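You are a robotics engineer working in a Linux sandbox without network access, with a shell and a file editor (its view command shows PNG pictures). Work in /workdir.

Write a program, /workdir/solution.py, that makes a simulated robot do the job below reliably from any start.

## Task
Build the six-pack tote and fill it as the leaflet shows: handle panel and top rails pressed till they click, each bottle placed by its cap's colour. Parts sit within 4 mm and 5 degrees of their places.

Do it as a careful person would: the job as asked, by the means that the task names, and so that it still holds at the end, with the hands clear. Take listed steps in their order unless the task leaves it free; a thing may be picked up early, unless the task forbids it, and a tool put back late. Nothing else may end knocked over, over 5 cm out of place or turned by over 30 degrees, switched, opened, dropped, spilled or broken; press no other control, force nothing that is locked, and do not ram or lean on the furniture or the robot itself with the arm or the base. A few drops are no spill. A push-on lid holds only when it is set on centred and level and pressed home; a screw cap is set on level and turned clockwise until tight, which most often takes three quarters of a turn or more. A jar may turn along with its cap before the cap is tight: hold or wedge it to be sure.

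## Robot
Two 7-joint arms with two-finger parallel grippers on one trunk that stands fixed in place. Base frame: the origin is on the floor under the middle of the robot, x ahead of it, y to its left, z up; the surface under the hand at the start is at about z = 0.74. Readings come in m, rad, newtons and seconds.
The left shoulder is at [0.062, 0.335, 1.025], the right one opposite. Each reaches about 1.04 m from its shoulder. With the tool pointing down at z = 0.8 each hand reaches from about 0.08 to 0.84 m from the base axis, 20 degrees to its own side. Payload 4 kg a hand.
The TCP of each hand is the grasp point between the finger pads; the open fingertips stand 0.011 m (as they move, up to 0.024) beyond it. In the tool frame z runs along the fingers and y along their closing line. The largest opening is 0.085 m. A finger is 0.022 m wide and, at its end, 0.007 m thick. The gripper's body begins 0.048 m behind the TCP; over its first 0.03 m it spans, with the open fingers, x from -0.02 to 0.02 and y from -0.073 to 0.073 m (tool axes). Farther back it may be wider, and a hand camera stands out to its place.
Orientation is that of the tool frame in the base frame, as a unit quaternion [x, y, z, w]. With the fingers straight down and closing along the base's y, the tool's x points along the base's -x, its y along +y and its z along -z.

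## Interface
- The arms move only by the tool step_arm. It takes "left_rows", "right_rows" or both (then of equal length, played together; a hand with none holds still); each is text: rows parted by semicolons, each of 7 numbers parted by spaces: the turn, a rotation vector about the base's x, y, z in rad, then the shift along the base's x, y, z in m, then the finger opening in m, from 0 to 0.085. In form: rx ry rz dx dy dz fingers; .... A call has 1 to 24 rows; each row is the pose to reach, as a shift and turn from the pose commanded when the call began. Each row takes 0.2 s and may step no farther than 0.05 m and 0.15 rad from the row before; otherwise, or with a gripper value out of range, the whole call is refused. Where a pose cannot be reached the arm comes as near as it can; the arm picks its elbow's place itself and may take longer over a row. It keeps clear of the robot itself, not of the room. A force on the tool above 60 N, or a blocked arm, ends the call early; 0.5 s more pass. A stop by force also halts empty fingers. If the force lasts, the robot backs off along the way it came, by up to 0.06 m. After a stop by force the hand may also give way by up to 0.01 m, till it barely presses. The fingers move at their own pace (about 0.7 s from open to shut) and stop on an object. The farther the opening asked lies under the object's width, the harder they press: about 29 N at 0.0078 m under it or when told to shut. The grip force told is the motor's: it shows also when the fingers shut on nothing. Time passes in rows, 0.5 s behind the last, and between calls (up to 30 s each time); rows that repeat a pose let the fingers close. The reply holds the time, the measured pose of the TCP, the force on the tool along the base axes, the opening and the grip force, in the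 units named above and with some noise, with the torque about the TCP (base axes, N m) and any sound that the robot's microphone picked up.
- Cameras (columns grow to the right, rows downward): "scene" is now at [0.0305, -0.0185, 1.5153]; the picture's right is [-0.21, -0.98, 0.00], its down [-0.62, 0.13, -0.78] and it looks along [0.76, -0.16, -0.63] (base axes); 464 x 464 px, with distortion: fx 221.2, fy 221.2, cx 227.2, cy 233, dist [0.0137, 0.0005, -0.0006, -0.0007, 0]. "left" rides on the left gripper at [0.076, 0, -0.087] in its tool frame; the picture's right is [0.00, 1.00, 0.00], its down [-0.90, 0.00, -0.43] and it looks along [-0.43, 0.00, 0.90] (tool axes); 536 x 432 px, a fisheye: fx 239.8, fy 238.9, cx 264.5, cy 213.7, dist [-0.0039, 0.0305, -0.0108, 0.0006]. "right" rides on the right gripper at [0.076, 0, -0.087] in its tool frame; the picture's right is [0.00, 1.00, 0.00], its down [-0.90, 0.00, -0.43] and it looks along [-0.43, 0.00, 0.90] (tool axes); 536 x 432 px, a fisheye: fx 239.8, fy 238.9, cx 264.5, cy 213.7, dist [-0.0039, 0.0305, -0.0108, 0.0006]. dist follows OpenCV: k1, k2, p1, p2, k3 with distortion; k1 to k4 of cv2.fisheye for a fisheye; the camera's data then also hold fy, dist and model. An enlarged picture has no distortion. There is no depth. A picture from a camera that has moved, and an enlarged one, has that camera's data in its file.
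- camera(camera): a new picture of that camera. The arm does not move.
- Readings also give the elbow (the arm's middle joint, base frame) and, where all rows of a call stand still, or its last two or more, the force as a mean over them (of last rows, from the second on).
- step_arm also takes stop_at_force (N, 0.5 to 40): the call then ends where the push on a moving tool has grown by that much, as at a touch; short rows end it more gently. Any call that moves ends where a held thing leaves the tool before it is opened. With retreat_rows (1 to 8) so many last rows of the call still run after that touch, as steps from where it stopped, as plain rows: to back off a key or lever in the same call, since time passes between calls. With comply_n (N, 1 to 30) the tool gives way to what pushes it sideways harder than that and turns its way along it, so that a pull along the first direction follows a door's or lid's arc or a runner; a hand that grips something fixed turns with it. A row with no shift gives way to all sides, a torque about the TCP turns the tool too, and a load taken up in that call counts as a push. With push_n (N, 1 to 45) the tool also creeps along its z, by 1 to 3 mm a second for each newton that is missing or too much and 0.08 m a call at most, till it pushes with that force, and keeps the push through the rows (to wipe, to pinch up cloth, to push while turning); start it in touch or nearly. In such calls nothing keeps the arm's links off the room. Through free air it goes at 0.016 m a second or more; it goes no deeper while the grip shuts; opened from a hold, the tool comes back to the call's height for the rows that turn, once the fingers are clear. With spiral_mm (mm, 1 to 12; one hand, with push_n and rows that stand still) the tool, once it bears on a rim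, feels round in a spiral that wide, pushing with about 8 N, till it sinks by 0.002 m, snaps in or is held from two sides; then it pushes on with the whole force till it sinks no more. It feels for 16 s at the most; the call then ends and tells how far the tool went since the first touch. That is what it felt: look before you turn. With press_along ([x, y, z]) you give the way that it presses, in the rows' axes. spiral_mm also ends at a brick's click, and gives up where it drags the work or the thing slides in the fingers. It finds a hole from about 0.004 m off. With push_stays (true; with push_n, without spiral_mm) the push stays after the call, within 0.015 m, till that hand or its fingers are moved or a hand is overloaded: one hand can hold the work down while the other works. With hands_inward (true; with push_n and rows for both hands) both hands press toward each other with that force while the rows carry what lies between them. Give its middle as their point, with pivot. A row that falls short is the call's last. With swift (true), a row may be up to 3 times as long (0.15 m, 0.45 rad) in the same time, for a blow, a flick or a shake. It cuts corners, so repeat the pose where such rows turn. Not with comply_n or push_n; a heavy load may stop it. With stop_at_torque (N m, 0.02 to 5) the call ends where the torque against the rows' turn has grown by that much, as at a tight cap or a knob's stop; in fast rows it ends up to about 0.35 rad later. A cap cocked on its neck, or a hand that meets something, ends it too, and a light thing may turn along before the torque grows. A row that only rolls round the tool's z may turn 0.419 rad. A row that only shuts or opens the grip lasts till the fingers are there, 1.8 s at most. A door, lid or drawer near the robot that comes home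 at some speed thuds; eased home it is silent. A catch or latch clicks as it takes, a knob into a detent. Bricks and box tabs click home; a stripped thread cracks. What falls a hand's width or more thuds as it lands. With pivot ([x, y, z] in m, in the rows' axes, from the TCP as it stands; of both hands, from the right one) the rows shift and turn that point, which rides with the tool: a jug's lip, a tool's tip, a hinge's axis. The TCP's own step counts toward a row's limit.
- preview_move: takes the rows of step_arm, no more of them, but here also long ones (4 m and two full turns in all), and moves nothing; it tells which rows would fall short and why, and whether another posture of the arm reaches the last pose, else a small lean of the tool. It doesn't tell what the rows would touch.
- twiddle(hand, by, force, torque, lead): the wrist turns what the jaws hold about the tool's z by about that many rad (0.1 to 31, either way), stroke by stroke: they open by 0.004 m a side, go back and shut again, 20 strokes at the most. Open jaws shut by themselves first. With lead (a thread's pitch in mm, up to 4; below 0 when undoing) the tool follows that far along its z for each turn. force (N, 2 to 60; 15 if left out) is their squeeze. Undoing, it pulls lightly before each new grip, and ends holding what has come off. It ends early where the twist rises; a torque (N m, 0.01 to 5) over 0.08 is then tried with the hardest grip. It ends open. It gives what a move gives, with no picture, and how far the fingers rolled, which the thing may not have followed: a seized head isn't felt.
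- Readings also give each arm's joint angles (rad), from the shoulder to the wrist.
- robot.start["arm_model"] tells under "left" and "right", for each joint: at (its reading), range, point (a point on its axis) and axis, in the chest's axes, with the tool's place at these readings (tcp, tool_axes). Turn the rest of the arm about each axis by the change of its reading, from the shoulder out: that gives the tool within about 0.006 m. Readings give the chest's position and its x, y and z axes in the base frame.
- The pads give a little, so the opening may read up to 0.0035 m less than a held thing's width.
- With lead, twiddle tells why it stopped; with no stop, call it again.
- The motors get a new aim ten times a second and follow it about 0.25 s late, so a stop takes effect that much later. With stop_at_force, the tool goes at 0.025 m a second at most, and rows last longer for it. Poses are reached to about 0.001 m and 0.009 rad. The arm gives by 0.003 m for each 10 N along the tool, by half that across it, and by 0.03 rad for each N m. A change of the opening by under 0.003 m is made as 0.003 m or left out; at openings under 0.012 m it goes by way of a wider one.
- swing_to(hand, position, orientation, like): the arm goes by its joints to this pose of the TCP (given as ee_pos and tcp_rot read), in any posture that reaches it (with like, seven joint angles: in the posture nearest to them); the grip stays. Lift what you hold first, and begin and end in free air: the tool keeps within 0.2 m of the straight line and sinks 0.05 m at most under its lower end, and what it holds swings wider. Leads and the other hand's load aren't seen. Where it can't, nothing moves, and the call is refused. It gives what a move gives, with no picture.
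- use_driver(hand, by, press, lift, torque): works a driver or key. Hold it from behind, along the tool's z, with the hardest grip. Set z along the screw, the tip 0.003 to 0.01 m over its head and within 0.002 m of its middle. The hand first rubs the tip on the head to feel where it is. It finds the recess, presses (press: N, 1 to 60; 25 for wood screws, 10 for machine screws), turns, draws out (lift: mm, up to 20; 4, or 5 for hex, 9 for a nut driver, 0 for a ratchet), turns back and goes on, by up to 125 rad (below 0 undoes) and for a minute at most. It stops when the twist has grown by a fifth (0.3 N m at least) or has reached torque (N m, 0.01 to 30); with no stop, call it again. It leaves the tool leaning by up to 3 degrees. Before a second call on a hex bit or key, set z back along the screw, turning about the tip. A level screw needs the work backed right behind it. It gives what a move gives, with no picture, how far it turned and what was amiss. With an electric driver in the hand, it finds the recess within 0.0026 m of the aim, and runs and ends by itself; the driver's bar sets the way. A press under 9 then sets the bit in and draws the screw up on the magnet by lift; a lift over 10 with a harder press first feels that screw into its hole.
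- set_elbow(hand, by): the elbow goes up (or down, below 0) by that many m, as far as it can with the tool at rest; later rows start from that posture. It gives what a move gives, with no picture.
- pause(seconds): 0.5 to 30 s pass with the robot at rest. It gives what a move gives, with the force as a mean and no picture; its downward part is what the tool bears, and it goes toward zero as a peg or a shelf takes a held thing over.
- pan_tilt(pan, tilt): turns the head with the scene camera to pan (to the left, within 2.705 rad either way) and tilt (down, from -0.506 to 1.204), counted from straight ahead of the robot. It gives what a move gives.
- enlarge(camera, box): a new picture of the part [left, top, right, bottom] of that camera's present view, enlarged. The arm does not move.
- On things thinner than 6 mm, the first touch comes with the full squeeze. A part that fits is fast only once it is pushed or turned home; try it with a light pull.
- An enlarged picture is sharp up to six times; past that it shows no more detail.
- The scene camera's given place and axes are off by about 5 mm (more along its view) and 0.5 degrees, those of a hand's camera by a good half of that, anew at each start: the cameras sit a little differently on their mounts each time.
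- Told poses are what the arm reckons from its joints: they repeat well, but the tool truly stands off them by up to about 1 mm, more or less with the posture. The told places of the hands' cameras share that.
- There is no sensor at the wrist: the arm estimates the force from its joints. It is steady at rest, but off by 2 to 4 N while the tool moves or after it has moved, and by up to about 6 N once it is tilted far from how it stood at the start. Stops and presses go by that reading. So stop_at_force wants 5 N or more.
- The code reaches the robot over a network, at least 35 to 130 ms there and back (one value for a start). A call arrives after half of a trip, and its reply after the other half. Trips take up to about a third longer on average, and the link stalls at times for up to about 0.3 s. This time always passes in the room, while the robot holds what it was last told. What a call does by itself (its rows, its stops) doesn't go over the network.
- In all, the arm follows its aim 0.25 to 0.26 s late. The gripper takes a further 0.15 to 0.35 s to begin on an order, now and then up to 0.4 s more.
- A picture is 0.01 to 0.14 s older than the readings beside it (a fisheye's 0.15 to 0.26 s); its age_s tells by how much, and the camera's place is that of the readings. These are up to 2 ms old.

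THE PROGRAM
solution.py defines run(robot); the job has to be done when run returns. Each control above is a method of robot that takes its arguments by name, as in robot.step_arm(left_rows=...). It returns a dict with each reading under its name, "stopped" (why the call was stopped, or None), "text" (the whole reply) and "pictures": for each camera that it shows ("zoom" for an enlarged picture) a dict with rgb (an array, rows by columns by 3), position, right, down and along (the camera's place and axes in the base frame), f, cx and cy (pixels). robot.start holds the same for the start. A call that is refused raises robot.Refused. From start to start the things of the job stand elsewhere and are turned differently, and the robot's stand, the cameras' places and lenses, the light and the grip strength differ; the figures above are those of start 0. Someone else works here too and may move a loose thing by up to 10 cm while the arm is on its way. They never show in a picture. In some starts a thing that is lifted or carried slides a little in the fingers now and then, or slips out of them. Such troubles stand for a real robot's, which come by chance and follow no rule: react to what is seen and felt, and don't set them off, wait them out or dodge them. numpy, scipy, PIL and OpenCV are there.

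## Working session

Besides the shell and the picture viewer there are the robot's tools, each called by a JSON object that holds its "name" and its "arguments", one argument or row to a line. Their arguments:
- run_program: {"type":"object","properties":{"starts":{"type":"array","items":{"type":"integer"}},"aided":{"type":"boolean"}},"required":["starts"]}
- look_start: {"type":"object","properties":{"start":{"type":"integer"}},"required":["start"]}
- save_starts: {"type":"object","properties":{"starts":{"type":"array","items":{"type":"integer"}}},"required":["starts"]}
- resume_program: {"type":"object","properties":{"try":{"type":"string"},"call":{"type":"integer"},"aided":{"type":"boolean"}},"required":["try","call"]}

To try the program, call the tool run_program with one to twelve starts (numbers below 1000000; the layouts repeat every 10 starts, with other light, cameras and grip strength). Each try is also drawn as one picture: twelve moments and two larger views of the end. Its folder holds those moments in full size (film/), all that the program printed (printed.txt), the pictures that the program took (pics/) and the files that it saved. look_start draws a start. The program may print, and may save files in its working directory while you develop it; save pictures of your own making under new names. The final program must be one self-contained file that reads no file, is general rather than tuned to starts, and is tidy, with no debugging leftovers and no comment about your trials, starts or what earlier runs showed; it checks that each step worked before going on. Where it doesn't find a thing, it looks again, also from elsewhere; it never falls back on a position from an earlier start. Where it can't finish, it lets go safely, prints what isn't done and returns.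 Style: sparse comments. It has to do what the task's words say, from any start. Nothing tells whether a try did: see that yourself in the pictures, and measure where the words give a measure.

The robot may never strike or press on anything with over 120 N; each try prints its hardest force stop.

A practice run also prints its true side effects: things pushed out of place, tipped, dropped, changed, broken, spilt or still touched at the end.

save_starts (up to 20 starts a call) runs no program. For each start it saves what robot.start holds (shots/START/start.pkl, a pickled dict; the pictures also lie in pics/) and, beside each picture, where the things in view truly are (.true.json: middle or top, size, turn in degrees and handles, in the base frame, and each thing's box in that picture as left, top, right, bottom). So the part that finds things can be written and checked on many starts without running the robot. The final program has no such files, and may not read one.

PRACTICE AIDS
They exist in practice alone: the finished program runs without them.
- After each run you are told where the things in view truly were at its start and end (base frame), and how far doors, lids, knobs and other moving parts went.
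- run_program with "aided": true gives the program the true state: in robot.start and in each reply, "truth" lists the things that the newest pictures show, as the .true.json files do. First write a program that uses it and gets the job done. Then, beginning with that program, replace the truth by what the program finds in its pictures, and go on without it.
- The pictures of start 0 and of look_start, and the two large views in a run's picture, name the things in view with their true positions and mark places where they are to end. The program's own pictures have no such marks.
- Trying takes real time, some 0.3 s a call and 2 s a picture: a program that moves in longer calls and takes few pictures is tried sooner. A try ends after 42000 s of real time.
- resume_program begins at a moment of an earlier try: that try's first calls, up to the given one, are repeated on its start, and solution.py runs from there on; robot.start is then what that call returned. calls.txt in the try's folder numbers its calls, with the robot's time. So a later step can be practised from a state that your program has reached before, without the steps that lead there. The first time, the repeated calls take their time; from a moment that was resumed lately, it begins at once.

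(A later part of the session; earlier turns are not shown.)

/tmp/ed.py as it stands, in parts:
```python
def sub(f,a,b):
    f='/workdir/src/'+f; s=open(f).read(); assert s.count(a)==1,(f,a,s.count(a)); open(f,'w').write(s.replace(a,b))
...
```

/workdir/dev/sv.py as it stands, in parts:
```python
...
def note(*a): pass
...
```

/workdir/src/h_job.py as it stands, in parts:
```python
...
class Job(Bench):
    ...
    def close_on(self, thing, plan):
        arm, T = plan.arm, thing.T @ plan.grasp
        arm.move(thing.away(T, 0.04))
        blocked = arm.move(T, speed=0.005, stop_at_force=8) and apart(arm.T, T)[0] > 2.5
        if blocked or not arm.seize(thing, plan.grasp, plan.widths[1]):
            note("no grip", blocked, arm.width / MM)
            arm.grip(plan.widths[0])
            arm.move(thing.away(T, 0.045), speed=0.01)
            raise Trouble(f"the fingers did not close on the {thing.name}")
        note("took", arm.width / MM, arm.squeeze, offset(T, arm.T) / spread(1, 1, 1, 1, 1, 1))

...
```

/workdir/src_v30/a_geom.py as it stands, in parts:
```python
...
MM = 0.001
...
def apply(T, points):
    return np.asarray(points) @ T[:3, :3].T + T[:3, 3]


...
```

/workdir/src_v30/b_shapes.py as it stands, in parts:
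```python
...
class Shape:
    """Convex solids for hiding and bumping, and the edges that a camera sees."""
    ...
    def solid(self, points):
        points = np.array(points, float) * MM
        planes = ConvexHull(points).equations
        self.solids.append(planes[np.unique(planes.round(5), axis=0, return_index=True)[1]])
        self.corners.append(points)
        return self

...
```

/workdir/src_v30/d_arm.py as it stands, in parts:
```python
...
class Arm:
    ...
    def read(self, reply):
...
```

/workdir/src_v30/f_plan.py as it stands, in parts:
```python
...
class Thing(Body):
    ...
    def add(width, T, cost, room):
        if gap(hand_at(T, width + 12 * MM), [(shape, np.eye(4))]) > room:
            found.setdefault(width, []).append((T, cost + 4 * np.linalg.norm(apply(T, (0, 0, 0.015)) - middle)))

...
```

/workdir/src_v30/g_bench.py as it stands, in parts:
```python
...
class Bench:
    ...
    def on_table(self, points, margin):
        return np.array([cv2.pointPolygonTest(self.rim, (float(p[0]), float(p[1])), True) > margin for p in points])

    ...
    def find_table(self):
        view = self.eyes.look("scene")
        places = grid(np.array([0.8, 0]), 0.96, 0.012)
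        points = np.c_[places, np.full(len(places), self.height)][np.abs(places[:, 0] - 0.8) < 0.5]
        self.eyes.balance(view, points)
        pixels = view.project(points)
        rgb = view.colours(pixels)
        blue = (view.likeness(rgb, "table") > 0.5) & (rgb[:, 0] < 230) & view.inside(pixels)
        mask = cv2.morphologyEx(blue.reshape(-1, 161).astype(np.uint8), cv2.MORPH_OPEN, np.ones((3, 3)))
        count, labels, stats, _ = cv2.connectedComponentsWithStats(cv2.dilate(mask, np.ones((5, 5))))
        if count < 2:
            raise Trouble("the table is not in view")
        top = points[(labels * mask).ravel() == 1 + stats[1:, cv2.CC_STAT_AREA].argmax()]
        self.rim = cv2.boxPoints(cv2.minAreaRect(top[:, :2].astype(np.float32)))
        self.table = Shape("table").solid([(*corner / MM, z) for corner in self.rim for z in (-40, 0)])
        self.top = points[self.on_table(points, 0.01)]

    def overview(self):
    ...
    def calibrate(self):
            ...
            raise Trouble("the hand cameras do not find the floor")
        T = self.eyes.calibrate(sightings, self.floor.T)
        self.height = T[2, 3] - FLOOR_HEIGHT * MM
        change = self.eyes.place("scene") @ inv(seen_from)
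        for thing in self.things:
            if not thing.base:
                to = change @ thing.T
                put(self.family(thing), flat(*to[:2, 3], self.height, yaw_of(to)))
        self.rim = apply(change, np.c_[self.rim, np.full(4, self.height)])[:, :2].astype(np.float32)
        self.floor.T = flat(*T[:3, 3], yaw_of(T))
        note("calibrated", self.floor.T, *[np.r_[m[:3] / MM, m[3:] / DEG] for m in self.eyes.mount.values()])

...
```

```bash
cd /workdir; python3 - <<'E'
exec(open('/tmp/ed.py').read())
sub('g_bench.py','''        top = points[(labels * mask).ravel() == 1 + stats[1:, cv2.CC_STAT_AREA].argmax()]
        self.rim = cv2.boxPoints(cv2.minAreaRect(top[:, :2].astype(np.float32)))
        self.table = Shape("table").solid([(*corner / MM, z) for corner in self.rim for z in (-40, 0)])
        self.top = points[self.on_table(points, 0.01)]
''','''        self.outline(points[(labels * mask).ravel() == 1 + stats[1:, cv2.CC_STAT_AREA].argmax()])
        self.top = points[self.on_table(points, 0.01)]

    def outline(self, points):
        """Lays the table's rim round points of its top; the slab itself reaches a little farther."""
        middle, size, angle = cv2.minAreaRect(points[:, :2].astype(np.float32))
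        self.rim, slab = (cv2.boxPoints((middle, np.add(size, more), angle)) for more in (0, 0.012))
        self.table = Shape("table").solid([(*corner / MM, z) for corner in slab for z in (-40, 0)])
''')
sub('g_bench.py','''        self.rim = apply(change, np.c_[self.rim, np.full(4, self.height)])[:, :2].astype(np.float32)
''','''        self.outline(apply(change, np.c_[self.rim, np.full(4, self.height)]))
''')
sub('h_job.py','''            note("no grip", blocked, arm.width / MM)
''','''            note("no grip", blocked, arm.width / MM)
            if blocked and thing.fallen:
                self.barred.append((arm, T))
''')
E
python3 - <<'E'
import cv2,numpy as np
p=np.random.rand(50,2).astype(np.float32)
m,s,a=cv2.minAreaRect(p); print(cv2.boxPoints((m,np.add(s,0.012),a)), cv2.boxPoints((m,np.add(s,0),a)).dtype)
E
grep -n "barred" src/*.py | cut -c1-160; sed -n 140,345p src/f_plan.py
```

```text
[[ 0.02627763  0.957434  ]
 [ 0.04893169 -0.01069876]
 [ 0.97111726  0.01088011]
 [ 0.9484632   0.97901285]] float32
src/h_job.py:53:        self.steps, self.setbacks, self.trouble, self.barred = [], 0, None, []
src/h_job.py:73:            arm is plan.arm and np.less(apart(T, plan.start @ plan.grasp), (90, 20)).all() for arm, T in self.barred))
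src/h_job.py:273:                self.barred.append((arm, thing.T @ plan.grasp))
src/h_job.py:299:                self.barred.append((arm, T))
src/h_job.py:975:                self.barred = []
class Stage:
    """The poses, each with a cost, that a thing may have at one end of a move, and what stands round them.

    The hand comes and goes as away tells. Without swivels, the arm's reach is not asked. Heavy things are taken with a short lever.
    """

    def __init__(self, poses, obstacles, widths, rise, swivels=(0,), away=raised, least=1.2 * MM, heavy=False):
        self.poses, self.obstacles, self.widths, self.rise, self.swivels = poses, obstacles, widths, rise, swivels
        self.away, self.least, self.heavy, self.known = away, least, heavy, {}

    def reachable(self, arm, grasp):
        if not self.swivels:
            yield from self.poses
        for (T, cost), swivel in product(self.poses, self.swivels):
            slack = arm.slack(T @ grasp, swivel)
            slack = min(slack, arm.slack(self.away(T @ grasp, self.rise), swivel)) if slack > 0 else 0
            if slack > 0:
                cost += swivel / 100 + (self.heavy and 2500 * max(arm.stretch(T @ grasp) - 0.62, 0) ** 2)
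                beyond = max(-arm.side * (T[1, 3] + 0.1) - 0.1, 0)
                yield T, cost + 1.5 * max(1 - slack / 0.04, 0) ** 2 + abs(arm.twist(T @ grasp)) / 300 + 4 * beyond

    def room(self, T, grasp):
        key = id(T), id(grasp)
            room = ROOMY
            for width, distance in zip(self.widths + self.widths[:1] * 2, (0, 0, 0.02, 0.045)):
                room = gap(hand_at(self.away(T @ grasp, distance), width), self.obstacles, room) if room > 0 else room
            self.known[key] = room, T, grasp
        return self.known[key][0]


def anywhere(obstacles=(), widths=(0,), least=0):
    """A stage in the thing's own frame."""
    return Stage([(np.eye(4), 0)], obstacles, list(widths), 0, (), backed, least)


def plans(arms, holds, first, last):
    """Arms, grasps, starts and goals for a move, the cheapest first."""
    tick, stages = count(), (last, first)
    heap = sorted((cost, next(tick), 0, arm, grasp, ()) for arm, (grasp, cost) in product(arms, holds))
    budget = len(first.known) + len(last.known) + 1200
    while heap and len(first.known) + len(last.known) < budget:
        cost, _, done, arm, grasp, poses = heappop(heap)
        if done == 4:
            yield Plan(cost, arm, grasp, *poses[::-1], first.widths)
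        elif done < 2:
            for T, extra in stages[done].reachable(arm, grasp):
                heappush(heap, (cost + extra, next(tick), done + 1, arm, grasp, poses + (T,)))
        else:
            room = stages[done - 2].room(poses[done - 2], grasp)
            if stages[done - 2].swivels and room > 0:
                room = arm.elbow_room(poses[done - 2] @ grasp, stages[done - 2].obstacles, room)
            if room > stages[done - 2].least:
                heappush(heap, (cost + 2 * (1 - room / ROOMY) ** 2 - 0.55, next(tick), done + 1, arm, grasp, poses))


def route(arm, goal, obstacles):
    """Poses by which an arm gets to a goal with room for its hand and its load, which stays low; None if there is no way."""
    plenty, tier = (0.016, 0.012) if arm.load else (0.02, 0.04)
    sags = [] if not arm.load else [0, 0.012] if arm.load.round else [0]

    def room(T):
        load = [piece for sag in sags for piece in arm.load.placed(raised(T @ arm.hold, -sag))]
        return arm.elbow_room(T, obstacles, gap(hand_at(T, max(arm.opening, arm.width)) + load, obstacles, plenty))

    def spare(stops, floor):
        least = plenty
        legs = [arm.way(A, B, np.linspace(0, 1, int(arm.length(A, B) / 0.02) + 2)[1:]) for A, B in zip(stops, stops[1:])]
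        poses = [T for leg in legs for T in leg]
        if min(slack(T) for T in poses) < reach:
            return -1
        for i in np.random.default_rng(0).permutation(len(poses)):
            T = poses[i]
            allowed = min(tight + 0.1 * np.linalg.norm((T - end)[:2, 3]) for tight, end in ends)
            least = min(least, room(T) + max(plenty - allowed, 0))
            if least <= floor:
                break
        return least

    def over(T, height, pull):
        T = pose((*T[:2, 3], max(height, T[2, 3])), T[:3, :3])
        for _ in range(15):
            if arm.posture(T)[0] < LONGEST - 0.005:
                break
            T = shifted(T, 0.01 * pull)
        return T

    def slack(T):
        return max(arm.slack(T, swivel) for swivel in swivels)

    def hug(stops):
        """The same way, with its rise put off for as long as that saves height."""
        ground, A, B = stops[:3]
        poses, best, most = arm.way(A, B, np.linspace(0, 1, int(arm.length(A, B) / 0.015) + 2)), [A], 0.08
        for drop in np.arange((A - ground)[2, 3], 0.025, -tier):
            lower = [raised(T, -drop) for T in poses]
            free = next((i for i, T in enumerate(lower) if room(T) < 0.85 * plenty or slack(T) < reach), len(poses)) - 1
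            if free * drop > most:
                best, most = [lower[0], lower[free], poses[free]], free * drop
        return [ground] + best + stops[2:]

    def at_height(height):
        """Straight ways and bent ones; a load may also turn early or late, and does not swerve toward the table's edge."""
        for pull in (0, -30 * arm.side, 30 * arm.side):
            A, B = (over(T, height, turn("z", pull) @ (-1, 0, 0)) for T in (start, goal))
            yield [A, B, goal]
            middle = (A + B)[:2, 3] / 2
            places = [middle + (ahead, 0) for ahead in (-0.08, 0.08)]
            if arm.load:
                places = [np.maximum(place, (min(A[0, 3], B[0, 3]), -1)) for place in [middle] + places] + [(A[0, 3], B[1, 3]), (B[0, 3], A[1, 3])]
            for T, place in product(arm.way(A, B, (0.5, 0, 1) if arm.load else [0.5]), places) if not pull else ():
                yield [A, over(pose((*place, (A + B)[2, 3] / 2), T[:3, :3]), height, -np.eye(3)[0]), B, goal]

    def by_joints():
        """Ways on which the wrist's joints turn evenly, for where a straight one would leave their range."""
        rng = np.random.default_rng(0)
        for lift in np.linspace(0, 0.3, 60):
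            swivel = max(swivels)
            a, b = (np.r_[arm.wrist(T), arm.posture(T, swivel)[2][4:]] for T in (start, goal))
            a, b, c, d = a, *(q + np.r_[lift * (UP - rng.random() * unit(q[:3] - arm.shoulder)), 0, 0, 0] for q in (a, b)), b
            middle = (b + c) / 2 + lift * rng.normal(size=6) * (0.3, 0.3, 0.1, 1, 1, 1)
            steps = [q for p, r in zip((a, b, middle, c), (b, middle, c, d))
                     for q in np.linspace(p, r, int(np.abs(r - p) @ (5, 5, 5, 1.5, 1.5, 0.7)) + 2)[1:]]
            yield [arm.tool(q[:3], *q[3:], swivel) for q in steps[:-1]] + [goal]

    def by_chance():
        """Ways found by growing a tree of free legs from each end, toward ever higher places picked by chance."""
        rng, trees = np.random.default_rng(0), ([[start]], [[goal]])
        for most in np.linspace(0.1, 0.35, 700):
            share = np.clip(rng.uniform(-0.15, 1.15), 0, 1)
            T = arm.way(start, goal, [share])[0]
            if 0 < share < 1:
                T[:2, 3] += rng.normal(size=2) * 0.07
                T[0, 3] = max(T[0, 3], min(start[0, 3], goal[0, 3]) - 0.02)
                T[:3, :3] = arm.way(start, goal, [np.clip(share + rng.normal() / 3, 0, 1)])[0][:3, :3]
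            T = over(T, T[2, 3] + most * rng.random(), -np.eye(3)[0])
            nearest = [sorted(tree, key=lambda way: np.abs(way[-1] - T).sum(0) @ (0.1, 0.1, 0.1, 1))[:2] for tree in trees]
            legs = [next(([way + [T]] for way in ways if free([way[-1], T])), []) for ways in nearest]
            for tree, leg in zip(trees, legs):
                tree += leg
            if all(legs):
                stops = legs[0][0] + legs[1][0][-2::-1]
                for i in range(len(stops) - 2, 0, -1):
                    if free([stops[i - 1], stops[i + 1]]):
                        del stops[i]
                yield stops[1:]

    def free(stops):
        return spare(stops, 0.6 * plenty) > 0.6 * plenty

    def tidy(stops):
        return [B for A, B in zip([start] + stops, stops) if B is goal or max(apart(A, B)) > 1]

    start = arm.aim
    swivels = {0, arm.swivel(start), arm.swivel(goal)}
    reach = min(0, slack(start), slack(goal)) - 4 * MM
    ends = [(room(T), T) for T in (start, goal)]
    if ends[1][0] < -2 * MM:
        return None
    ways = chain([[goal]], *map(at_height, min(start[2, 3], goal[2, 3]) + np.arange(0, 0.45, tier)))
    best, most = None, 0.002
    for stops in ways:
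        least = spare([start] + tidy(stops), most)
        if least > most:
            best, most = stops, least
            if least > 0.85 * plenty:
                break
    if not best:
        return next((tidy(stops) for stops in chain(by_joints(), by_chance()) if free([start] + tidy(stops))), None)
    if arm.load and len(best) > 2:
        lower = hug(hug([start] + best)[::-1])[::-1][1:]
        if spare([start] + tidy(lower), 0.9 * most) > 0.9 * most:
            best = lower
    return tidy(best)


def midair(holds, load, obstacles, level, eye):
    """A cost and a pose in the air at which two arms, each given with its grasp, reach a part that the first does not hide; or None."""
    middle = np.mean([grasp[:3, 3] for _, grasp in holds], 0)

    def at(R, place):
        return pose(place, R) @ pose(-middle)

    def ease(T):
        return min(arm.slack(backed(T @ grasp, distance)) for arm, grasp in holds for distance in (0, 0.07))

    turns = Rotation.random(3000, random_state=0).as_matrix()
    for _, grasp in holds:
        tilts = (turns @ grasp[:3, :3])[:, 2]
        turns = turns[(tilts[:, 2] < -0.05) & (np.abs(tilts[:, 1]) < 0.85)]
    turns = sorted(turns, key=lambda R: -ease(at(R, (0.6, 0, level + 0.2))))[:12]
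    options = [(3 * height - 25 * min(ease(T), 0.045) + 3 * abs(x - 0.66), T)
               for R, x, y, height in product(turns, (0.54, 0.6, 0.66, 0.72), (-0.2, -0.1, 0, 0.1), (0.12, 0.18, 0.24, 0.3))
               for T in [at(R, (x, y, level + height))] if ease(T) > 0.01]
    for cost, T in sorted(options, key=lambda option: option[0])[:150]:
        a, b = (arm.pieces(T @ grasp) for arm, grasp in holds)
        if (hidden(eye, apply(T, load.shape.wires[::3]), a, 5 * MM).mean() < 0.65
                and gap(a + b + load.placed(T), obstacles) > 0.025 and min(gap(a[2:], b), gap(a, b[2:])) > 0.01):
            return cost + 1, T
```

```bash
cd /workdir; cp -r src src_v31; python3 dev/final.py; wc solution.py; python3 -m pyflakes solution.py 2>/dev/null | head; grep -n "note(\|open(\|pickle\|print(" solution.py; head -24 solution.py; awk 'length>150' solution.py | wc -l
```

```text
2825 lines, longest 156
  2825  17998 146546 solution.py
2821:        print("The tote is built and filled.")
2823:        print(f"Stopped, as {trouble}. Not in place:", ", ".join(kind.name for kind, _ in job.missing()) or "all parts")
"""Builds the six-pack tote shown on the leaflet and fills it with the six bottles."""
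import math
from collections import namedtuple
from contextlib import suppress
from functools import cache, cached_property
from heapq import heappop, heappush, merge
from itertools import chain, count, islice, product

import cv2
import numpy as np
from numpy.linalg import inv
from scipy.optimize import least_squares
from scipy.spatial import ConvexHull
from scipy.spatial.transform import Rotation

MM = 0.001
DEG = np.pi / 180
UP = np.array([0.0, 0.0, 1.0])
HANDS = ("left", "right")


class Trouble(Exception):
    """A step did not work out."""

1
```

{"name": "run_program", "arguments": {
  "starts": [140,141,142,143,144,145,146,147,148,149]
}}

```text
start 140: the program ran to its end; ended at 1792 s after 1120 calls; force stops 0; side effects: none; picture: runs/043_start140/film.png
truly, at the start (base frame, m): tote floor middle [0.705, -0.185, 0.748], turned -93.0 degrees; end panel middle [0.626, 0.095, 0.806], turned -79.0 degrees; cross divider middle [0.641, 0.02, 0.787], turned 11.0 degrees; end panel middle [0.618, 0.132, 0.806], turned -79.0 degrees; cross divider middle [0.633, 0.057, 0.787], turned 11.0 degrees; plain slat middle [0.75, -0.377, 0.762], turned 5.0 degrees; plain slat middle [0.753, -0.411, 0.762], turned 5.0 degrees; name slat middle [0.756, -0.445, 0.762], turned 5.0 degrees; name slat middle [0.759, -0.479, 0.762], turned 5.0 degrees; plain slat middle [0.762, -0.513, 0.762], turned 5.0 degrees; plain slat middle [0.765, -0.547, 0.762], turned 5.0 degrees; yellow-capped bottle middle [0.605, 0.323, 0.853], turned -170.0 degrees; red-capped bottle middle [0.695, 0.334, 0.853], turned -82.0 degrees; blue-capped bottle middle [0.883, 0.147, 0.853], turned 87.0 degrees; yellow-capped bottle middle [0.715, -0.686, 0.853], turned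 -84.0 degrees; red-capped bottle middle [0.828, -0.679, 0.853], turned 117.0 degrees
truly, at the end (base frame, m): tote floor middle [0.619, -0.177, 0.748], turned -93.0 degrees; end panel middle [0.624, -0.069, 0.804], turned 87.0 degrees; cross divider middle [0.617, -0.212, 0.785], turned -3.0 degrees; end panel middle [0.613, -0.285, 0.804], turned -93.0 degrees; cross divider middle [0.62, -0.142, 0.785], turned -3.0 degrees; plain slat middle [0.547, -0.173, 0.772], turned 87.0 degrees; name slat middle [0.547, -0.173, 0.804], turned 87.0 degrees; plain slat middle [0.547, -0.174, 0.835], turned 87.0 degrees; plain slat middle [0.689, -0.181, 0.835], turned 87.0 degrees; yellow-capped bottle middle [0.585, -0.105, 0.869], turned 143.0 degrees; red-capped bottle middle [0.582, -0.176, 0.869], turned -115.0 degrees; blue-capped bottle middle [0.579, -0.245, 0.869], turned 70.0 degrees; yellow-capped bottle middle [0.657, -0.108, 0.869], turned 3.0 degrees; red-capped bottle middle [0.655, -0.178, 0.869], turned 143.0 degrees; blue-capped bottle middle [0.651, -0.248, 0.869], turned -63.0 degrees; handle panel middle [0.619, -0.177, 0.853], turned -93.0 degrees
The tote is built and filled.

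start 141: the program ran to its end; ended at 1998 s after 1259 calls; force stops 0; side effects: none; picture: runs/043_start141/film.png
truly, at the start (base frame, m): tote floor middle [0.719, -0.164, 0.748], turned -85.0 degrees; end panel middle [0.69, 0.112, 0.806], turned -78.0 degrees; cross divider middle [0.705, 0.038, 0.787], turned 12.0 degrees; end panel middle [0.682, 0.15, 0.806], turned -78.0 degrees; cross divider middle [0.697, 0.075, 0.787], turned 12.0 degrees; plain slat middle [0.622, -0.354, 0.762], turned 20.0 degrees; plain slat middle [0.634, -0.386, 0.762], turned 20.0 degrees; name slat middle [0.646, -0.418, 0.762], turned 20.0 degrees; name slat middle [0.658, -0.45, 0.762], turned 20.0 degrees; plain slat middle [0.669, -0.481, 0.762], turned 20.0 degrees; plain slat middle [0.681, -0.513, 0.762], turned 20.0 degrees; yellow-capped bottle middle [0.569, 0.321, 0.853], turned -101.0 degrees; red-capped bottle middle [0.689, 0.312, 0.853], turned -66.0 degrees; blue-capped bottle middle [0.895, 0.359, 0.853], turned 170.0 degrees; yellow-capped bottle middle [0.664, -0.603, 0.853], turned 84.0 degrees; red-capped bottle middle [0.862, -0.667, 0.853], turned 110.0 degrees
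truly, at the end (base frame, m): tote floor middle [0.626, -0.162, 0.748], turned -85.0 degrees; end panel middle [0.617, -0.054, 0.804], turned 95.0 degrees; cross divider middle [0.629, -0.197, 0.785], turned 5.0 degrees; end panel middle [0.635, -0.27, 0.804], turned -85.0 degrees; cross divider middle [0.623, -0.127, 0.785], turned 5.0 degrees; plain slat middle [0.556, -0.168, 0.772], turned 95.0 degrees; name slat middle [0.555, -0.168, 0.804], turned 95.0 degrees; plain slat middle [0.697, -0.156, 0.835], turned 95.0 degrees; plain slat middle [0.555, -0.169, 0.835], turned 95.0 degrees; yellow-capped bottle middle [0.586, -0.096, 0.869], turned -80.0 degrees; red-capped bottle middle [0.664, -0.159, 0.869], turned -46.0 degrees; blue-capped bottle middle [0.596, -0.235, 0.869], turned 145.0 degrees; yellow-capped bottle middle [0.657, -0.089, 0.869], turned 179.0 degrees; red-capped bottle middle [0.591, -0.164, 0.869], turned 114.0 degrees; blue-capped bottle middle [0.669, -0.227, 0.869], turned 120.0 degrees; handle panel middle [0.626, -0.162, 0.853], turned -85.0 degrees
The tote is built and filled.

start 142: the program ran to its end; ended at 2198 s after 725 calls; force stops 0; side effects: tote end on the floor; picture: runs/043_start142/film.png
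truly, at the start (base frame, m): tote floor middle [0.709, -0.131, 0.748], turned -96.0 degrees; end panel middle [0.661, 0.135, 0.806], turned -91.0 degrees; cross divider middle [0.659, 0.059, 0.787], turned -1.0 degrees; end panel middle [0.662, 0.173, 0.806], turned -91.0 degrees; cross divider middle [0.66, 0.097, 0.787], turned -1.0 degrees; plain slat middle [0.664, -0.353, 0.762], turned 27.0 degrees; plain slat middle [0.679, -0.384, 0.762], turned 27.0 degrees; name slat middle [0.694, -0.414, 0.762], turned 27.0 degrees; name slat middle [0.71, -0.444, 0.762], turned 27.0 degrees; plain slat middle [0.725, -0.475, 0.762], turned 27.0 degrees; plain slat middle [0.74, -0.505, 0.762], turned 27.0 degrees; yellow-capped bottle middle [0.6, 0.298, 0.853], turned -28.0 degrees; red-capped bottle middle [0.761, 0.382, 0.853], turned -63.0 degrees; blue-capped bottle middle [0.921, 0.286, 0.853], turned -67.0 degrees; yellow-capped bottle middle [0.74, -0.607, 0.853], turned 91.0 degrees; red-capped bottle middle [0.942, -0.589, 0.853], turned 135.0 degrees
truly, at the end (base frame, m): tote floor middle [0.623, -0.128, 0.748], turned -96.0 degrees; end panel middle [0.634, -0.021, 0.804], turned 84.0 degrees; cross divider middle [0.659, 0.059, 0.787], turned -1.0 degrees; end panel middle [0.211, -0.239, 0.006], turned -21.0 degrees; cross divider middle [0.659, 0.097, 0.787], turned -1.0 degrees; plain slat middle [0.664, -0.353, 0.762], turned 27.0 degrees; plain slat middle [0.679, -0.384, 0.762], turned 27.0 degrees; name slat middle [0.694, -0.414, 0.762], turned 27.0 degrees; name slat middle [0.71, -0.444, 0.762], turned 27.0 degrees; plain slat middle [0.725, -0.475, 0.762], turned 27.0 degrees; plain slat middle [0.74, -0.505, 0.762], turned 27.0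 degrees; yellow-capped bottle middle [0.6, 0.298, 0.853], turned -28.0 degrees; red-capped bottle middle [0.761, 0.382, 0.853], turned -63.0 degrees; blue-capped bottle middle [0.921, 0.286, 0.853], turned -67.0 degrees; yellow-capped bottle middle [0.74, -0.607, 0.853], turned 91.0 degrees; red-capped bottle middle [0.942, -0.589, 0.853], turned 135.0 degrees
Stopped, as it found no way there; nothing moved. Not in place: end panel, divider, divider, handle panel, plain slat, plain slat, name slat, name slat, plain slat, plain slat, top rail, top rail, red-capped bottle, yellow-capped bottle, blue-capped bottle, red-capped bottle, yellow-capped bottle, blue-capped bottle

start 143: the program ran to its end; ended at 1801 s after 1096 calls; force stops 0; side effects: none; picture: runs/043_start143/film.png
truly, at the start (base frame, m): tote floor middle [0.72, -0.15, 0.748], turned -90.0 degrees; end panel middle [0.656, 0.132, 0.806], turned -102.0 degrees; cross divider middle [0.641, 0.058, 0.787], turned -12.0 degrees; end panel middle [0.664, 0.17, 0.806], turned -102.0 degrees; cross divider middle [0.648, 0.095, 0.787], turned -12.0 degrees; plain slat middle [0.736, -0.332, 0.762], turned 17.0 degrees; plain slat middle [0.747, -0.365, 0.762], turned 17.0 degrees; name slat middle [0.757, -0.397, 0.762], turned 17.0 degrees; name slat middle [0.767, -0.429, 0.762], turned 17.0 degrees; plain slat middle [0.777, -0.462, 0.762], turned 17.0 degrees; plain slat middle [0.787, -0.494, 0.762], turned 17.0 degrees; yellow-capped bottle middle [0.615, 0.392, 0.853], turned -91.0 degrees; red-capped bottle middle [0.695, 0.297, 0.853], turned -102.0 degrees; blue-capped bottle middle [0.864, 0.395, 0.853], turned 6.0 degrees; yellow-capped bottle middle [0.663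, -0.592, 0.853], turned 15.0 degrees; red-capped bottle middle [0.862, -0.641, 0.853], turned -166.0 degrees
truly, at the end (base frame, m): tote floor middle [0.609, -0.146, 0.748], turned -90.0 degrees; end panel middle [0.609, -0.037, 0.804], turned 90.0 degrees; cross divider middle [0.608, -0.18, 0.785], turned 0.0 degrees; end panel middle [0.609, -0.254, 0.804], turned -90.0 degrees; cross divider middle [0.608, -0.111, 0.785], turned 0.0 degrees; plain slat middle [0.537, -0.146, 0.772], turned 90.0 degrees; name slat middle [0.68, -0.146, 0.804], turned 90.0 degrees; name slat middle [0.537, -0.145, 0.804], turned 90.0 degrees; plain slat middle [0.68, -0.145, 0.835], turned 90.0 degrees; plain slat middle [0.537, -0.145, 0.835], turned 90.0 degrees; yellow-capped bottle middle [0.571, -0.076, 0.869], turned -166.0 degrees; red-capped bottle middle [0.645, -0.146, 0.869], turned -73.0 degrees; blue-capped bottle middle [0.574, -0.213, 0.869], turned -25.0 degrees; yellow-capped bottle middle [0.645, -0.077, 0.869], turned 104.0 degrees; red-capped bottle middle [0.574, -0.146, 0.869], turned -121.0 degrees; blue-capped bottle middle [0.645, -0.216, 0.869], turned -115.0 degrees
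The tote is built and filled.

start 144: the program ran to its end; ended at 890 s after 564 calls; force stops 0; side effects: none; picture: runs/043_start144/film.png
truly, at the start (base frame, m): tote floor middle [0.74, -0.194, 0.748], turned -94.0 degrees; end panel middle [0.619, 0.063, 0.806], turned -92.0 degrees; cross divider middle [0.617, -0.013, 0.787], turned -2.0 degrees; end panel middle [0.62, 0.101, 0.806], turned -92.0 degrees; cross divider middle [0.618, 0.025, 0.787], turned -2.0 degrees; plain slat middle [0.692, -0.356, 0.762], turned 2.0 degrees; plain slat middle [0.693, -0.39, 0.762], turned 2.0 degrees; name slat middle [0.694, -0.424, 0.762], turned 2.0 degrees; name slat middle [0.695, -0.458, 0.762], turned 2.0 degrees; plain slat middle [0.696, -0.492, 0.762], turned 2.0 degrees; plain slat middle [0.697, -0.526, 0.762], turned 2.0 degrees; yellow-capped bottle middle [0.595, 0.276, 0.853], turned -117.0 degrees; red-capped bottle middle [0.689, 0.307, 0.853], turned -100.0 degrees; blue-capped bottle middle [0.804, 0.237, 0.853], turned 63.0 degrees; yellow-capped bottle middle [0.621, -0.591, 0.853], turned -89.0 degrees; red-capped bottle middle [0.904, -0.666, 0.853], turned 40.0 degrees
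truly, at the end (base frame, m): tote floor middle [0.597, -0.179, 0.748], turned -94.0 degrees; end panel middle [0.605, -0.071, 0.804], turned 86.0 degrees; cross divider middle [0.599, -0.144, 0.785], turned -4.0 degrees; end panel middle [0.588, -0.287, 0.804], turned -94.0 degrees; cross divider middle [0.594, -0.214, 0.785], turned -4.0 degrees; plain slat middle [0.692, -0.359, 0.762], turned 1.0 degrees; plain slat middle [0.667, -0.183, 0.772], turned 86.0 degrees; name slat middle [0.667, -0.184, 0.804], turned 86.0 degrees; name slat middle [0.695, -0.461, 0.762], turned 1.0 degrees; plain slat middle [0.525, -0.173, 0.772], turned 86.0 degrees; plain slat middle [0.696, -0.528, 0.762], turned 1.0 degrees; yellow-capped bottle middle [0.595, 0.276, 0.853], turned -117.0 degrees; red-capped bottle middle [0.689, 0.307, 0.853], turned -100.0 degrees; blue-capped bottle middle [0.804, 0.237, 0.853], turned 63.0 degrees; yellow-capped bottle middle [0.621, -0.591, 0.853], turned -89.0 degrees; red-capped bottle middle [0.904, -0.666, 0.853], turned 40.0 degrees
Stopped, as the name slat lies where no hand gets at it. Not in place: name slat, name slat, plain slat, plain slat, top rail, top rail, red-capped bottle, yellow-capped bottle, blue-capped bottle, red-capped bottle, yellow-capped bottle, blue-capped bottle

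start 145: the program ran to its end; ended at 1844 s after 1148 calls; force stops 0; side effects: none; picture: runs/043_start145/film.png
truly, at the start (base frame, m): tote floor middle [0.712, -0.169, 0.748], turned -91.0 degrees; end panel middle [0.714, 0.121, 0.806], turned -87.0 degrees; cross divider middle [0.718, 0.045, 0.787], turned 3.0 degrees; end panel middle [0.711, 0.159, 0.806], turned -87.0 degrees; cross divider middle [0.716, 0.083, 0.787], turned 3.0 degrees; plain slat middle [0.668, -0.366, 0.762], turned 16.0 degrees; plain slat middle [0.677, -0.399, 0.762], turned 16.0 degrees; name slat middle [0.686, -0.432, 0.762], turned 16.0 degrees; name slat middle [0.696, -0.465, 0.762], turned 16.0 degrees; plain slat middle [0.705, -0.497, 0.762], turned 16.0 degrees; plain slat middle [0.714, -0.53, 0.762], turned 16.0 degrees; yellow-capped bottle middle [0.568, 0.308, 0.853], turned 148.0 degrees; red-capped bottle middle [0.751, 0.313, 0.853], turned 154.0 degrees; blue-capped bottle middle [0.901, 0.304, 0.853], turned -15.0 degrees; yellow-capped bottle middle [0.708, -0.638, 0.853], turned -70.0 degrees; red-capped bottle middle [0.891, -0.6, 0.853], turned -133.0 degrees
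truly, at the end (base frame, m): tote floor middle [0.615, -0.16, 0.748], turned -90.0 degrees; end panel middle [0.615, -0.052, 0.804], turned 90.0 degrees; cross divider middle [0.615, -0.195, 0.785], turned 0.0 degrees; end panel middle [0.615, -0.268, 0.804], turned -90.0 degrees; cross divider middle [0.615, -0.125, 0.785], turned 0.0 degrees; plain slat middle [0.544, -0.16, 0.772], turned 90.0 degrees; name slat middle [0.544, -0.16, 0.804], turned 90.0 degrees; plain slat middle [0.686, -0.159, 0.835], turned 90.0 degrees; plain slat middle [0.544, -0.16, 0.835], turned 90.0 degrees; yellow-capped bottle middle [0.579, -0.091, 0.869], turned 103.0 degrees; red-capped bottle middle [0.652, -0.159, 0.869], turned -176.0 degrees; blue-capped bottle middle [0.579, -0.23, 0.869], turned 15.0 degrees; yellow-capped bottle middle [0.653, -0.09, 0.869], turned 21.0 degrees; red-capped bottle middle [0.58, -0.161, 0.869], turned -133.0 degrees; blue-capped bottle middle [0.652, -0.23, 0.869], turned -32.0 degrees; handle panel middle [0.615, -0.16, 0.853], turned -90.0 degrees
The tote is built and filled.

start 146: the program ran to its end; ended at 1859 s after 1143 calls; force stops 0; side effects: none; picture: runs/043_start146/film.png
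truly, at the start (base frame, m): tote floor middle [0.733, -0.151, 0.748], turned -90.0 degrees; end panel middle [0.72, 0.088, 0.806], turned -93.0 degrees; cross divider middle [0.716, 0.012, 0.787], turned -3.0 degrees; end panel middle [0.722, 0.126, 0.806], turned -93.0 degrees; cross divider middle [0.718, 0.05, 0.787], turned -3.0 degrees; plain slat middle [0.723, -0.31, 0.762], turned 1.0 degrees; plain slat middle [0.723, -0.344, 0.762], turned 1.0 degrees; name slat middle [0.724, -0.378, 0.762], turned 1.0 degrees; name slat middle [0.724, -0.412, 0.762], turned 1.0 degrees; plain slat middle [0.724, -0.446, 0.762], turned 1.0 degrees; plain slat middle [0.725, -0.48, 0.762], turned 1.0 degrees; yellow-capped bottle middle [0.602, 0.361, 0.853], turned -152.0 degrees; red-capped bottle middle [0.713, 0.268, 0.853], turned 153.0 degrees; blue-capped bottle middle [0.949, 0.232, 0.853], turned -177.0 degrees; yellow-capped bottle middle [0.685, -0.607, 0.853], turned -58.0 degrees; red-capped bottle middle [0.89, -0.555, 0.853], turned 22.0 degrees
truly, at the end (base frame, m): tote floor middle [0.606, -0.153, 0.748], turned -89.0 degrees; end panel middle [0.605, -0.045, 0.804], turned 90.0 degrees; cross divider middle [0.606, -0.188, 0.785], turned 1.0 degrees; end panel middle [0.607, -0.261, 0.804], turned -89.0 degrees; cross divider middle [0.606, -0.118, 0.785], turned 0.0 degrees; plain slat middle [0.535, -0.153, 0.772], turned 91.0 degrees; name slat middle [0.535, -0.153, 0.804], turned 91.0 degrees; plain slat middle [0.677, -0.152, 0.835], turned 91.0 degrees; plain slat middle [0.535, -0.154, 0.835], turned 91.0 degrees; yellow-capped bottle middle [0.569, -0.084, 0.869], turned 164.0 degrees; red-capped bottle middle [0.644, -0.153, 0.869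], turned -177.0 degrees; blue-capped bottle middle [0.572, -0.223, 0.869], turned -175.0 degrees; yellow-capped bottle middle [0.642, -0.082, 0.869], turned 33.0 degrees; red-capped bottle middle [0.572, -0.154, 0.869], turned 23.0 degrees; blue-capped bottle middle [0.642, -0.223, 0.869], turned -134.0 degrees; handle panel middle [0.606, -0.153, 0.853], turned -89.0 degrees
The tote is built and filled.

start 147: the program ran to its end; ended at 1793 s after 1145 calls; force stops 0; side effects: none; picture: runs/043_start147/film.png
truly, at the start (base frame, m): tote floor middle [0.747, -0.148, 0.748], turned -95.0 degrees; end panel middle [0.674, 0.111, 0.806], turned -75.0 degrees; cross divider middle [0.693, 0.037, 0.787], turned 15.0 degrees; end panel middle [0.664, 0.148, 0.806], turned -75.0 degrees; cross divider middle [0.683, 0.074, 0.787], turned 15.0 degrees; plain slat middle [0.794, -0.349, 0.762], turned -21.0 degrees; plain slat middle [0.782, -0.381, 0.762], turned -21.0 degrees; name slat middle [0.77, -0.413, 0.762], turned -21.0 degrees; name slat middle [0.758, -0.445, 0.762], turned -21.0 degrees; plain slat middle [0.746, -0.477, 0.762], turned -21.0 degrees; plain slat middle [0.733, -0.508, 0.762], turned -21.0 degrees; yellow-capped bottle middle [0.614, 0.316, 0.853], turned 98.0 degrees; red-capped bottle middle [0.7, 0.289, 0.853], turned -102.0 degrees; blue-capped bottle middle [0.909, 0.249, 0.853], turned -120.0 degrees; yellow-capped bottle middle [0.708, -0.612, 0.853], turned -80.0 degrees; red-capped bottle middle [0.938, -0.55, 0.853], turned -44.0 degrees
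truly, at the end (base frame, m): tote floor middle [0.61, -0.152, 0.748], turned -96.0 degrees; end panel middle [0.621, -0.044, 0.804], turned 84.0 degrees; cross divider middle [0.606, -0.186, 0.785], turned -6.0 degrees; end panel middle [0.598, -0.259, 0.804], turned -96.0 degrees; cross divider middle [0.613, -0.117, 0.785], turned -6.0 degrees; plain slat middle [0.539, -0.145, 0.835], turned 84.0 degrees; plain slat middle [0.68, -0.159, 0.835], turned 84.0 degrees; name slat middle [0.539, -0.144, 0.804], turned 84.0 degrees; plain slat middle [0.539, -0.144, 0.772], turned 84.0 degrees; yellow-capped bottle middle [0.581, -0.079, 0.869], turned 91.0 degrees; red-capped bottle middle [0.646, -0.156, 0.869], turned -78.0 degrees; blue-capped bottle middle [0.567, -0.216, 0.869], turned -81.0 degrees; yellow-capped bottle middle [0.654, -0.086, 0.869], turned 4.0 degrees; red-capped bottle middle [0.574, -0.148, 0.869], turned -34.0 degrees; blue-capped bottle middle [0.637, -0.225, 0.869], turned -74.0 degrees; handle panel middle [0.61, -0.152, 0.853], turned -96.0 degrees
The tote is built and filled.

start 148: the program ran to its end; ended at 1779 s after 1113 calls; force stops 0; side effects: none; picture: runs/043_start148/film.png
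truly, at the start (base frame, m): tote floor middle [0.732, -0.17, 0.748], turned -89.0 degrees; end panel middle [0.675, 0.102, 0.806], turned -102.0 degrees; cross divider middle [0.659, 0.028, 0.787], turned -12.0 degrees; end panel middle [0.683, 0.14, 0.806], turned -102.0 degrees; cross divider middle [0.667, 0.065, 0.787], turned -12.0 degrees; plain slat middle [0.655, -0.351, 0.762], turned -5.0 degrees; plain slat middle [0.652, -0.385, 0.762], turned -5.0 degrees; name slat middle [0.649, -0.419, 0.762], turned -5.0 degrees; name slat middle [0.646, -0.453, 0.762], turned -5.0 degrees; plain slat middle [0.643, -0.487, 0.762], turned -5.0 degrees; plain slat middle [0.64, -0.521, 0.762], turned -5.0 degrees; yellow-capped bottle middle [0.568, 0.401, 0.853], turned -113.0 degrees; red-capped bottle middle [0.629, 0.301, 0.853], turned -9.0 degrees; blue-capped bottle middle [0.844, 0.285, 0.853], turned 76.0 degrees; yellow-capped bottle middle [0.707, -0.618, 0.853], turned -85.0 degrees; red-capped bottle middle [0.851, -0.599, 0.853], turned -65.0 degrees
truly, at the end (base frame, m): tote floor middle [0.612, -0.15, 0.748], turned -89.0 degrees; end panel middle [0.61, -0.042, 0.804], turned 91.0 degrees; cross divider middle [0.613, -0.185, 0.785], turned 1.0 degrees; end panel middle [0.614, -0.258, 0.804], turned -89.0 degrees; cross divider middle [0.611, -0.116, 0.785], turned 1.0 degrees; plain slat middle [0.541, -0.152, 0.772], turned 91.0 degrees; name slat middle [0.541, -0.152, 0.804], turned 91.0 degrees; plain slat middle [0.683, -0.149, 0.835], turned 91.0 degrees; plain slat middle [0.541, -0.151, 0.835], turned 91.0 degrees; yellow-capped bottle middle [0.575, -0.081, 0.869], turned -97.0 degrees; red-capped bottle middle [0.577, -0.151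, 0.869], turned 22.0 degrees; blue-capped bottle middle [0.576, -0.222, 0.869], turned 107.0 degrees; yellow-capped bottle middle [0.648, -0.08, 0.869], turned 6.0 degrees; red-capped bottle middle [0.649, -0.151, 0.869], turned -50.0 degrees; blue-capped bottle middle [0.648, -0.219, 0.869], turned 135.0 degrees; handle panel middle [0.612, -0.15, 0.853], turned -89.0 degrees
The tote is built and filled.

start 149: the program ran to its end; ended at 1845 s after 1127 calls; force stops 0; side effects: none; picture: runs/043_start149/film.png
truly, at the start (base frame, m): tote floor middle [0.696, -0.142, 0.748], turned 89.0 degrees; end panel middle [0.675, 0.141, 0.806], turned -93.0 degrees; cross divider middle [0.671, 0.065, 0.787], turned -3.0 degrees; end panel middle [0.677, 0.179, 0.806], turned -93.0 degrees; cross divider middle [0.673, 0.103, 0.787], turned -3.0 degrees; plain slat middle [0.676, -0.329, 0.762], turned 4.0 degrees; plain slat middle [0.679, -0.362, 0.762], turned 4.0 degrees; name slat middle [0.681, -0.396, 0.762], turned 4.0 degrees; name slat middle [0.684, -0.43, 0.762], turned 4.0 degrees; plain slat middle [0.686, -0.464, 0.762], turned 4.0 degrees; plain slat middle [0.689, -0.498, 0.762], turned 4.0 degrees; yellow-capped bottle middle [0.591, 0.328, 0.853], turned -100.0 degrees; red-capped bottle middle [0.717, 0.331, 0.853], turned -103.0 degrees; blue-capped bottle middle [0.909, 0.335, 0.853], turned -165.0 degrees; yellow-capped bottle middle [0.697, -0.641, 0.853], turned 49.0 degrees; red-capped bottle middle [0.9, -0.706, 0.853], turned 59.0 degrees
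truly, at the end (base frame, m): tote floor middle [0.618, -0.136, 0.748], turned 89.0 degrees; end panel middle [0.618, -0.027, 0.804], turned 89.0 degrees; cross divider middle [0.618, -0.101, 0.785], turned -1.0 degrees; end panel middle [0.616, -0.244, 0.804], turned -91.0 degrees; cross divider middle [0.617, -0.171, 0.785], turned 0.0 degrees; plain slat middle [0.546, -0.135, 0.772], turned 90.0 degrees; name slat middle [0.688, -0.137, 0.804], turned 90.0 degrees; name slat middle [0.546, -0.135, 0.804], turned 90.0 degrees; plain slat middle [0.688, -0.136, 0.835], turned 90.0 degrees; plain slat middle [0.546, -0.134, 0.835], turned 90.0 degrees; yellow-capped bottle middle [0.582, -0.065, 0.869], turned -100.0 degrees; red-capped bottle middle [0.654, -0.136, 0.869], turned -73.0 degrees; blue-capped bottle middle [0.581, -0.206, 0.869], turned 179.0 degrees; yellow-capped bottle middle [0.654, -0.066, 0.869], turned 138.0 degrees; red-capped bottle middle [0.582, -0.135, 0.869], turned 88.0 degrees; blue-capped bottle middle [0.652, -0.205, 0.869], turned 174.0 degrees
The tote is built and filled.
```

```bash
cd /workdir; for s in 142 144; do ls runs/043_start$s | tr '\n' ' '; echo; cat runs/043_start$s/printed.txt | cut -c1-200; done; sed -n 150,260p runs/043_start142/calls.txt | awk '{printf "%s %s %s | ", $1,$2,$4}'; echo; ls runs/043_start142/pics | grep png | awk -F_ '$1>170 && $1<340' | tr '\n' ' '
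```

```text
calls.txt film film.png pics printed.txt solution.py 
Stopped, as it found no way there; nothing moved. Not in place: end panel, divider, divider, handle panel, plain slat, plain slat, name slat, name slat, plain slat, plain slat, top rail, top rail, red
calls.txt film film.png pics printed.txt solution.py 
Stopped, as the name slat lies where no hand gets at it. Not in place: name slat, name slat, plain slat, plain slat, top rail, top rail, red-capped bottle, yellow-capped bottle, blue-capped bottle, re
150 281.0 camera | 151 281.1 camera | 152 283.3 step_arm | 153 284.9 step_arm | 154 286.6 step_arm | 155 288.2 step_arm | 156 288.3 enlarge | 157 288.5 enlarge | 158 288.7 enlarge | 159 290.5 step_arm | 160 292.1 step_arm | 161 293.8 step_arm | 162 295.4 step_arm | 163 297.1 step_arm | 164 297.2 enlarge | 165 297.3 camera | 166 297.5 camera | 167 299.1 step_arm | 168 299.2 enlarge | 169 299.3 camera | 170 299.4 camera | 171 301.1 step_arm | 172 302.7 step_arm | 173 302.8 enlarge | 174 303.0 enlarge | 175 303.1 enlarge | 176 304.9 step_arm | 177 306.5 step_arm | 178 308.2 step_arm | 179 309.8 step_arm | 180 314.8 step_arm | 181 314.9 enlarge | 182 315.1 camera | 183 315.2 camera | 184 316.9 step_arm | 185 318.7 step_arm | 186 318.8 enlarge | 187 318.9 camera | 188 319.1 camera | 189 320.4 step_arm | 190 324.6 step_arm | 191 329.0 step_arm | 192 330.4 set_elbow | 193 331.2 step_arm | 194 335.1 step_arm | 195 338.0 step_arm | 196 338.1 enlarge | 197 339.7 step_arm | 198 345.5 swing_to | 199 347.4 step_arm | 200 347.5 camera | 201 347.6 enlarge | 202 348.8 step_arm | 203 351.2 step_arm | 204 352.9 step_arm | 205 354.5 step_arm | 206 357.9 step_arm | 207 361.3 step_arm | 208 362.4 step_arm | 209 363.9 step_arm | 210 366.5 step_arm | 211 369.9 step_arm | 212 372.4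 set_elbow | 213 375.8 step_arm | 214 377.4 step_arm | 215 377.6 enlarge | 216 377.8 enlarge | 217 377.9 enlarge | 218 378.2 enlarge | 219 381.1 enlarge | 220 383.9 step_arm | 221 386.8 step_arm | 222 389.0 set_elbow | 223 389.8 step_arm | 224 389.9 camera | 225 393.0 step_arm | 226 395.9 step_arm | 227 396.8 step_arm | 228 401.8 step_arm | 229 401.9 camera | 230 406.9 step_arm | 231 425.1 enlarge | 232 428.6 step_arm | 233 432.0 step_arm | 234 432.8 step_arm | 235 432.9 enlarge | 236 436.6 step_arm | 237 440.2 step_arm | 238 441.0 step_arm | 239 444.4 step_arm | 240 447.2 step_arm | 241 449.9 set_elbow | 242 450.7 step_arm | 243 450.8 enlarge | 244 454.6 step_arm | 245 458.0 step_arm | 246 458.9 step_arm | 247 485.2 enlarge | 248 488.5 step_arm | 249 491.9 step_arm | 250 492.8 step_arm | 251 492.9 enlarge | 252 496.1 step_arm | 253 499.4 step_arm | 254 500.2 step_arm | 255 505.8 step_arm | 256 506.0 enlarge | 257 511.6 step_arm | 258 534.1 enlarge | 259 534.4 enlarge | 260 534.5 enlarge | 
179_zoom.png 180_left.png 181_right.png 186_zoom.png 187_zoom.png 188_zoom.png 195_zoom.png 196_left.png 197_right.png 199_zoom.png 200_left.png 201_right.png 204_zoom.png 205_zoom.png 206_zoom.png 213_zoom.png 214_left.png 215_right.png 218_zoom.png 219_left.png 220_right.png 229_zoom.png 233_left.png 234_zoom.png 250_zoom.png 251_zoom.png 252_zoom.png 253_zoom.png 254_zoom.png 259_left.png 265_right.png 267_zoom.png 272_zoom.png 281_zoom.png 285_zoom.png 290_zoom.png 295_zoom.png 298_zoom.png 299_zoom.png 300_zoom.png 301_zoom.png 302_zoom.png 307_left.png 313_right.png 315_zoom.png 320_zoom.png 327_zoom.png 331_zoom.png 333_zoom.png 339_zoom.png 
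```

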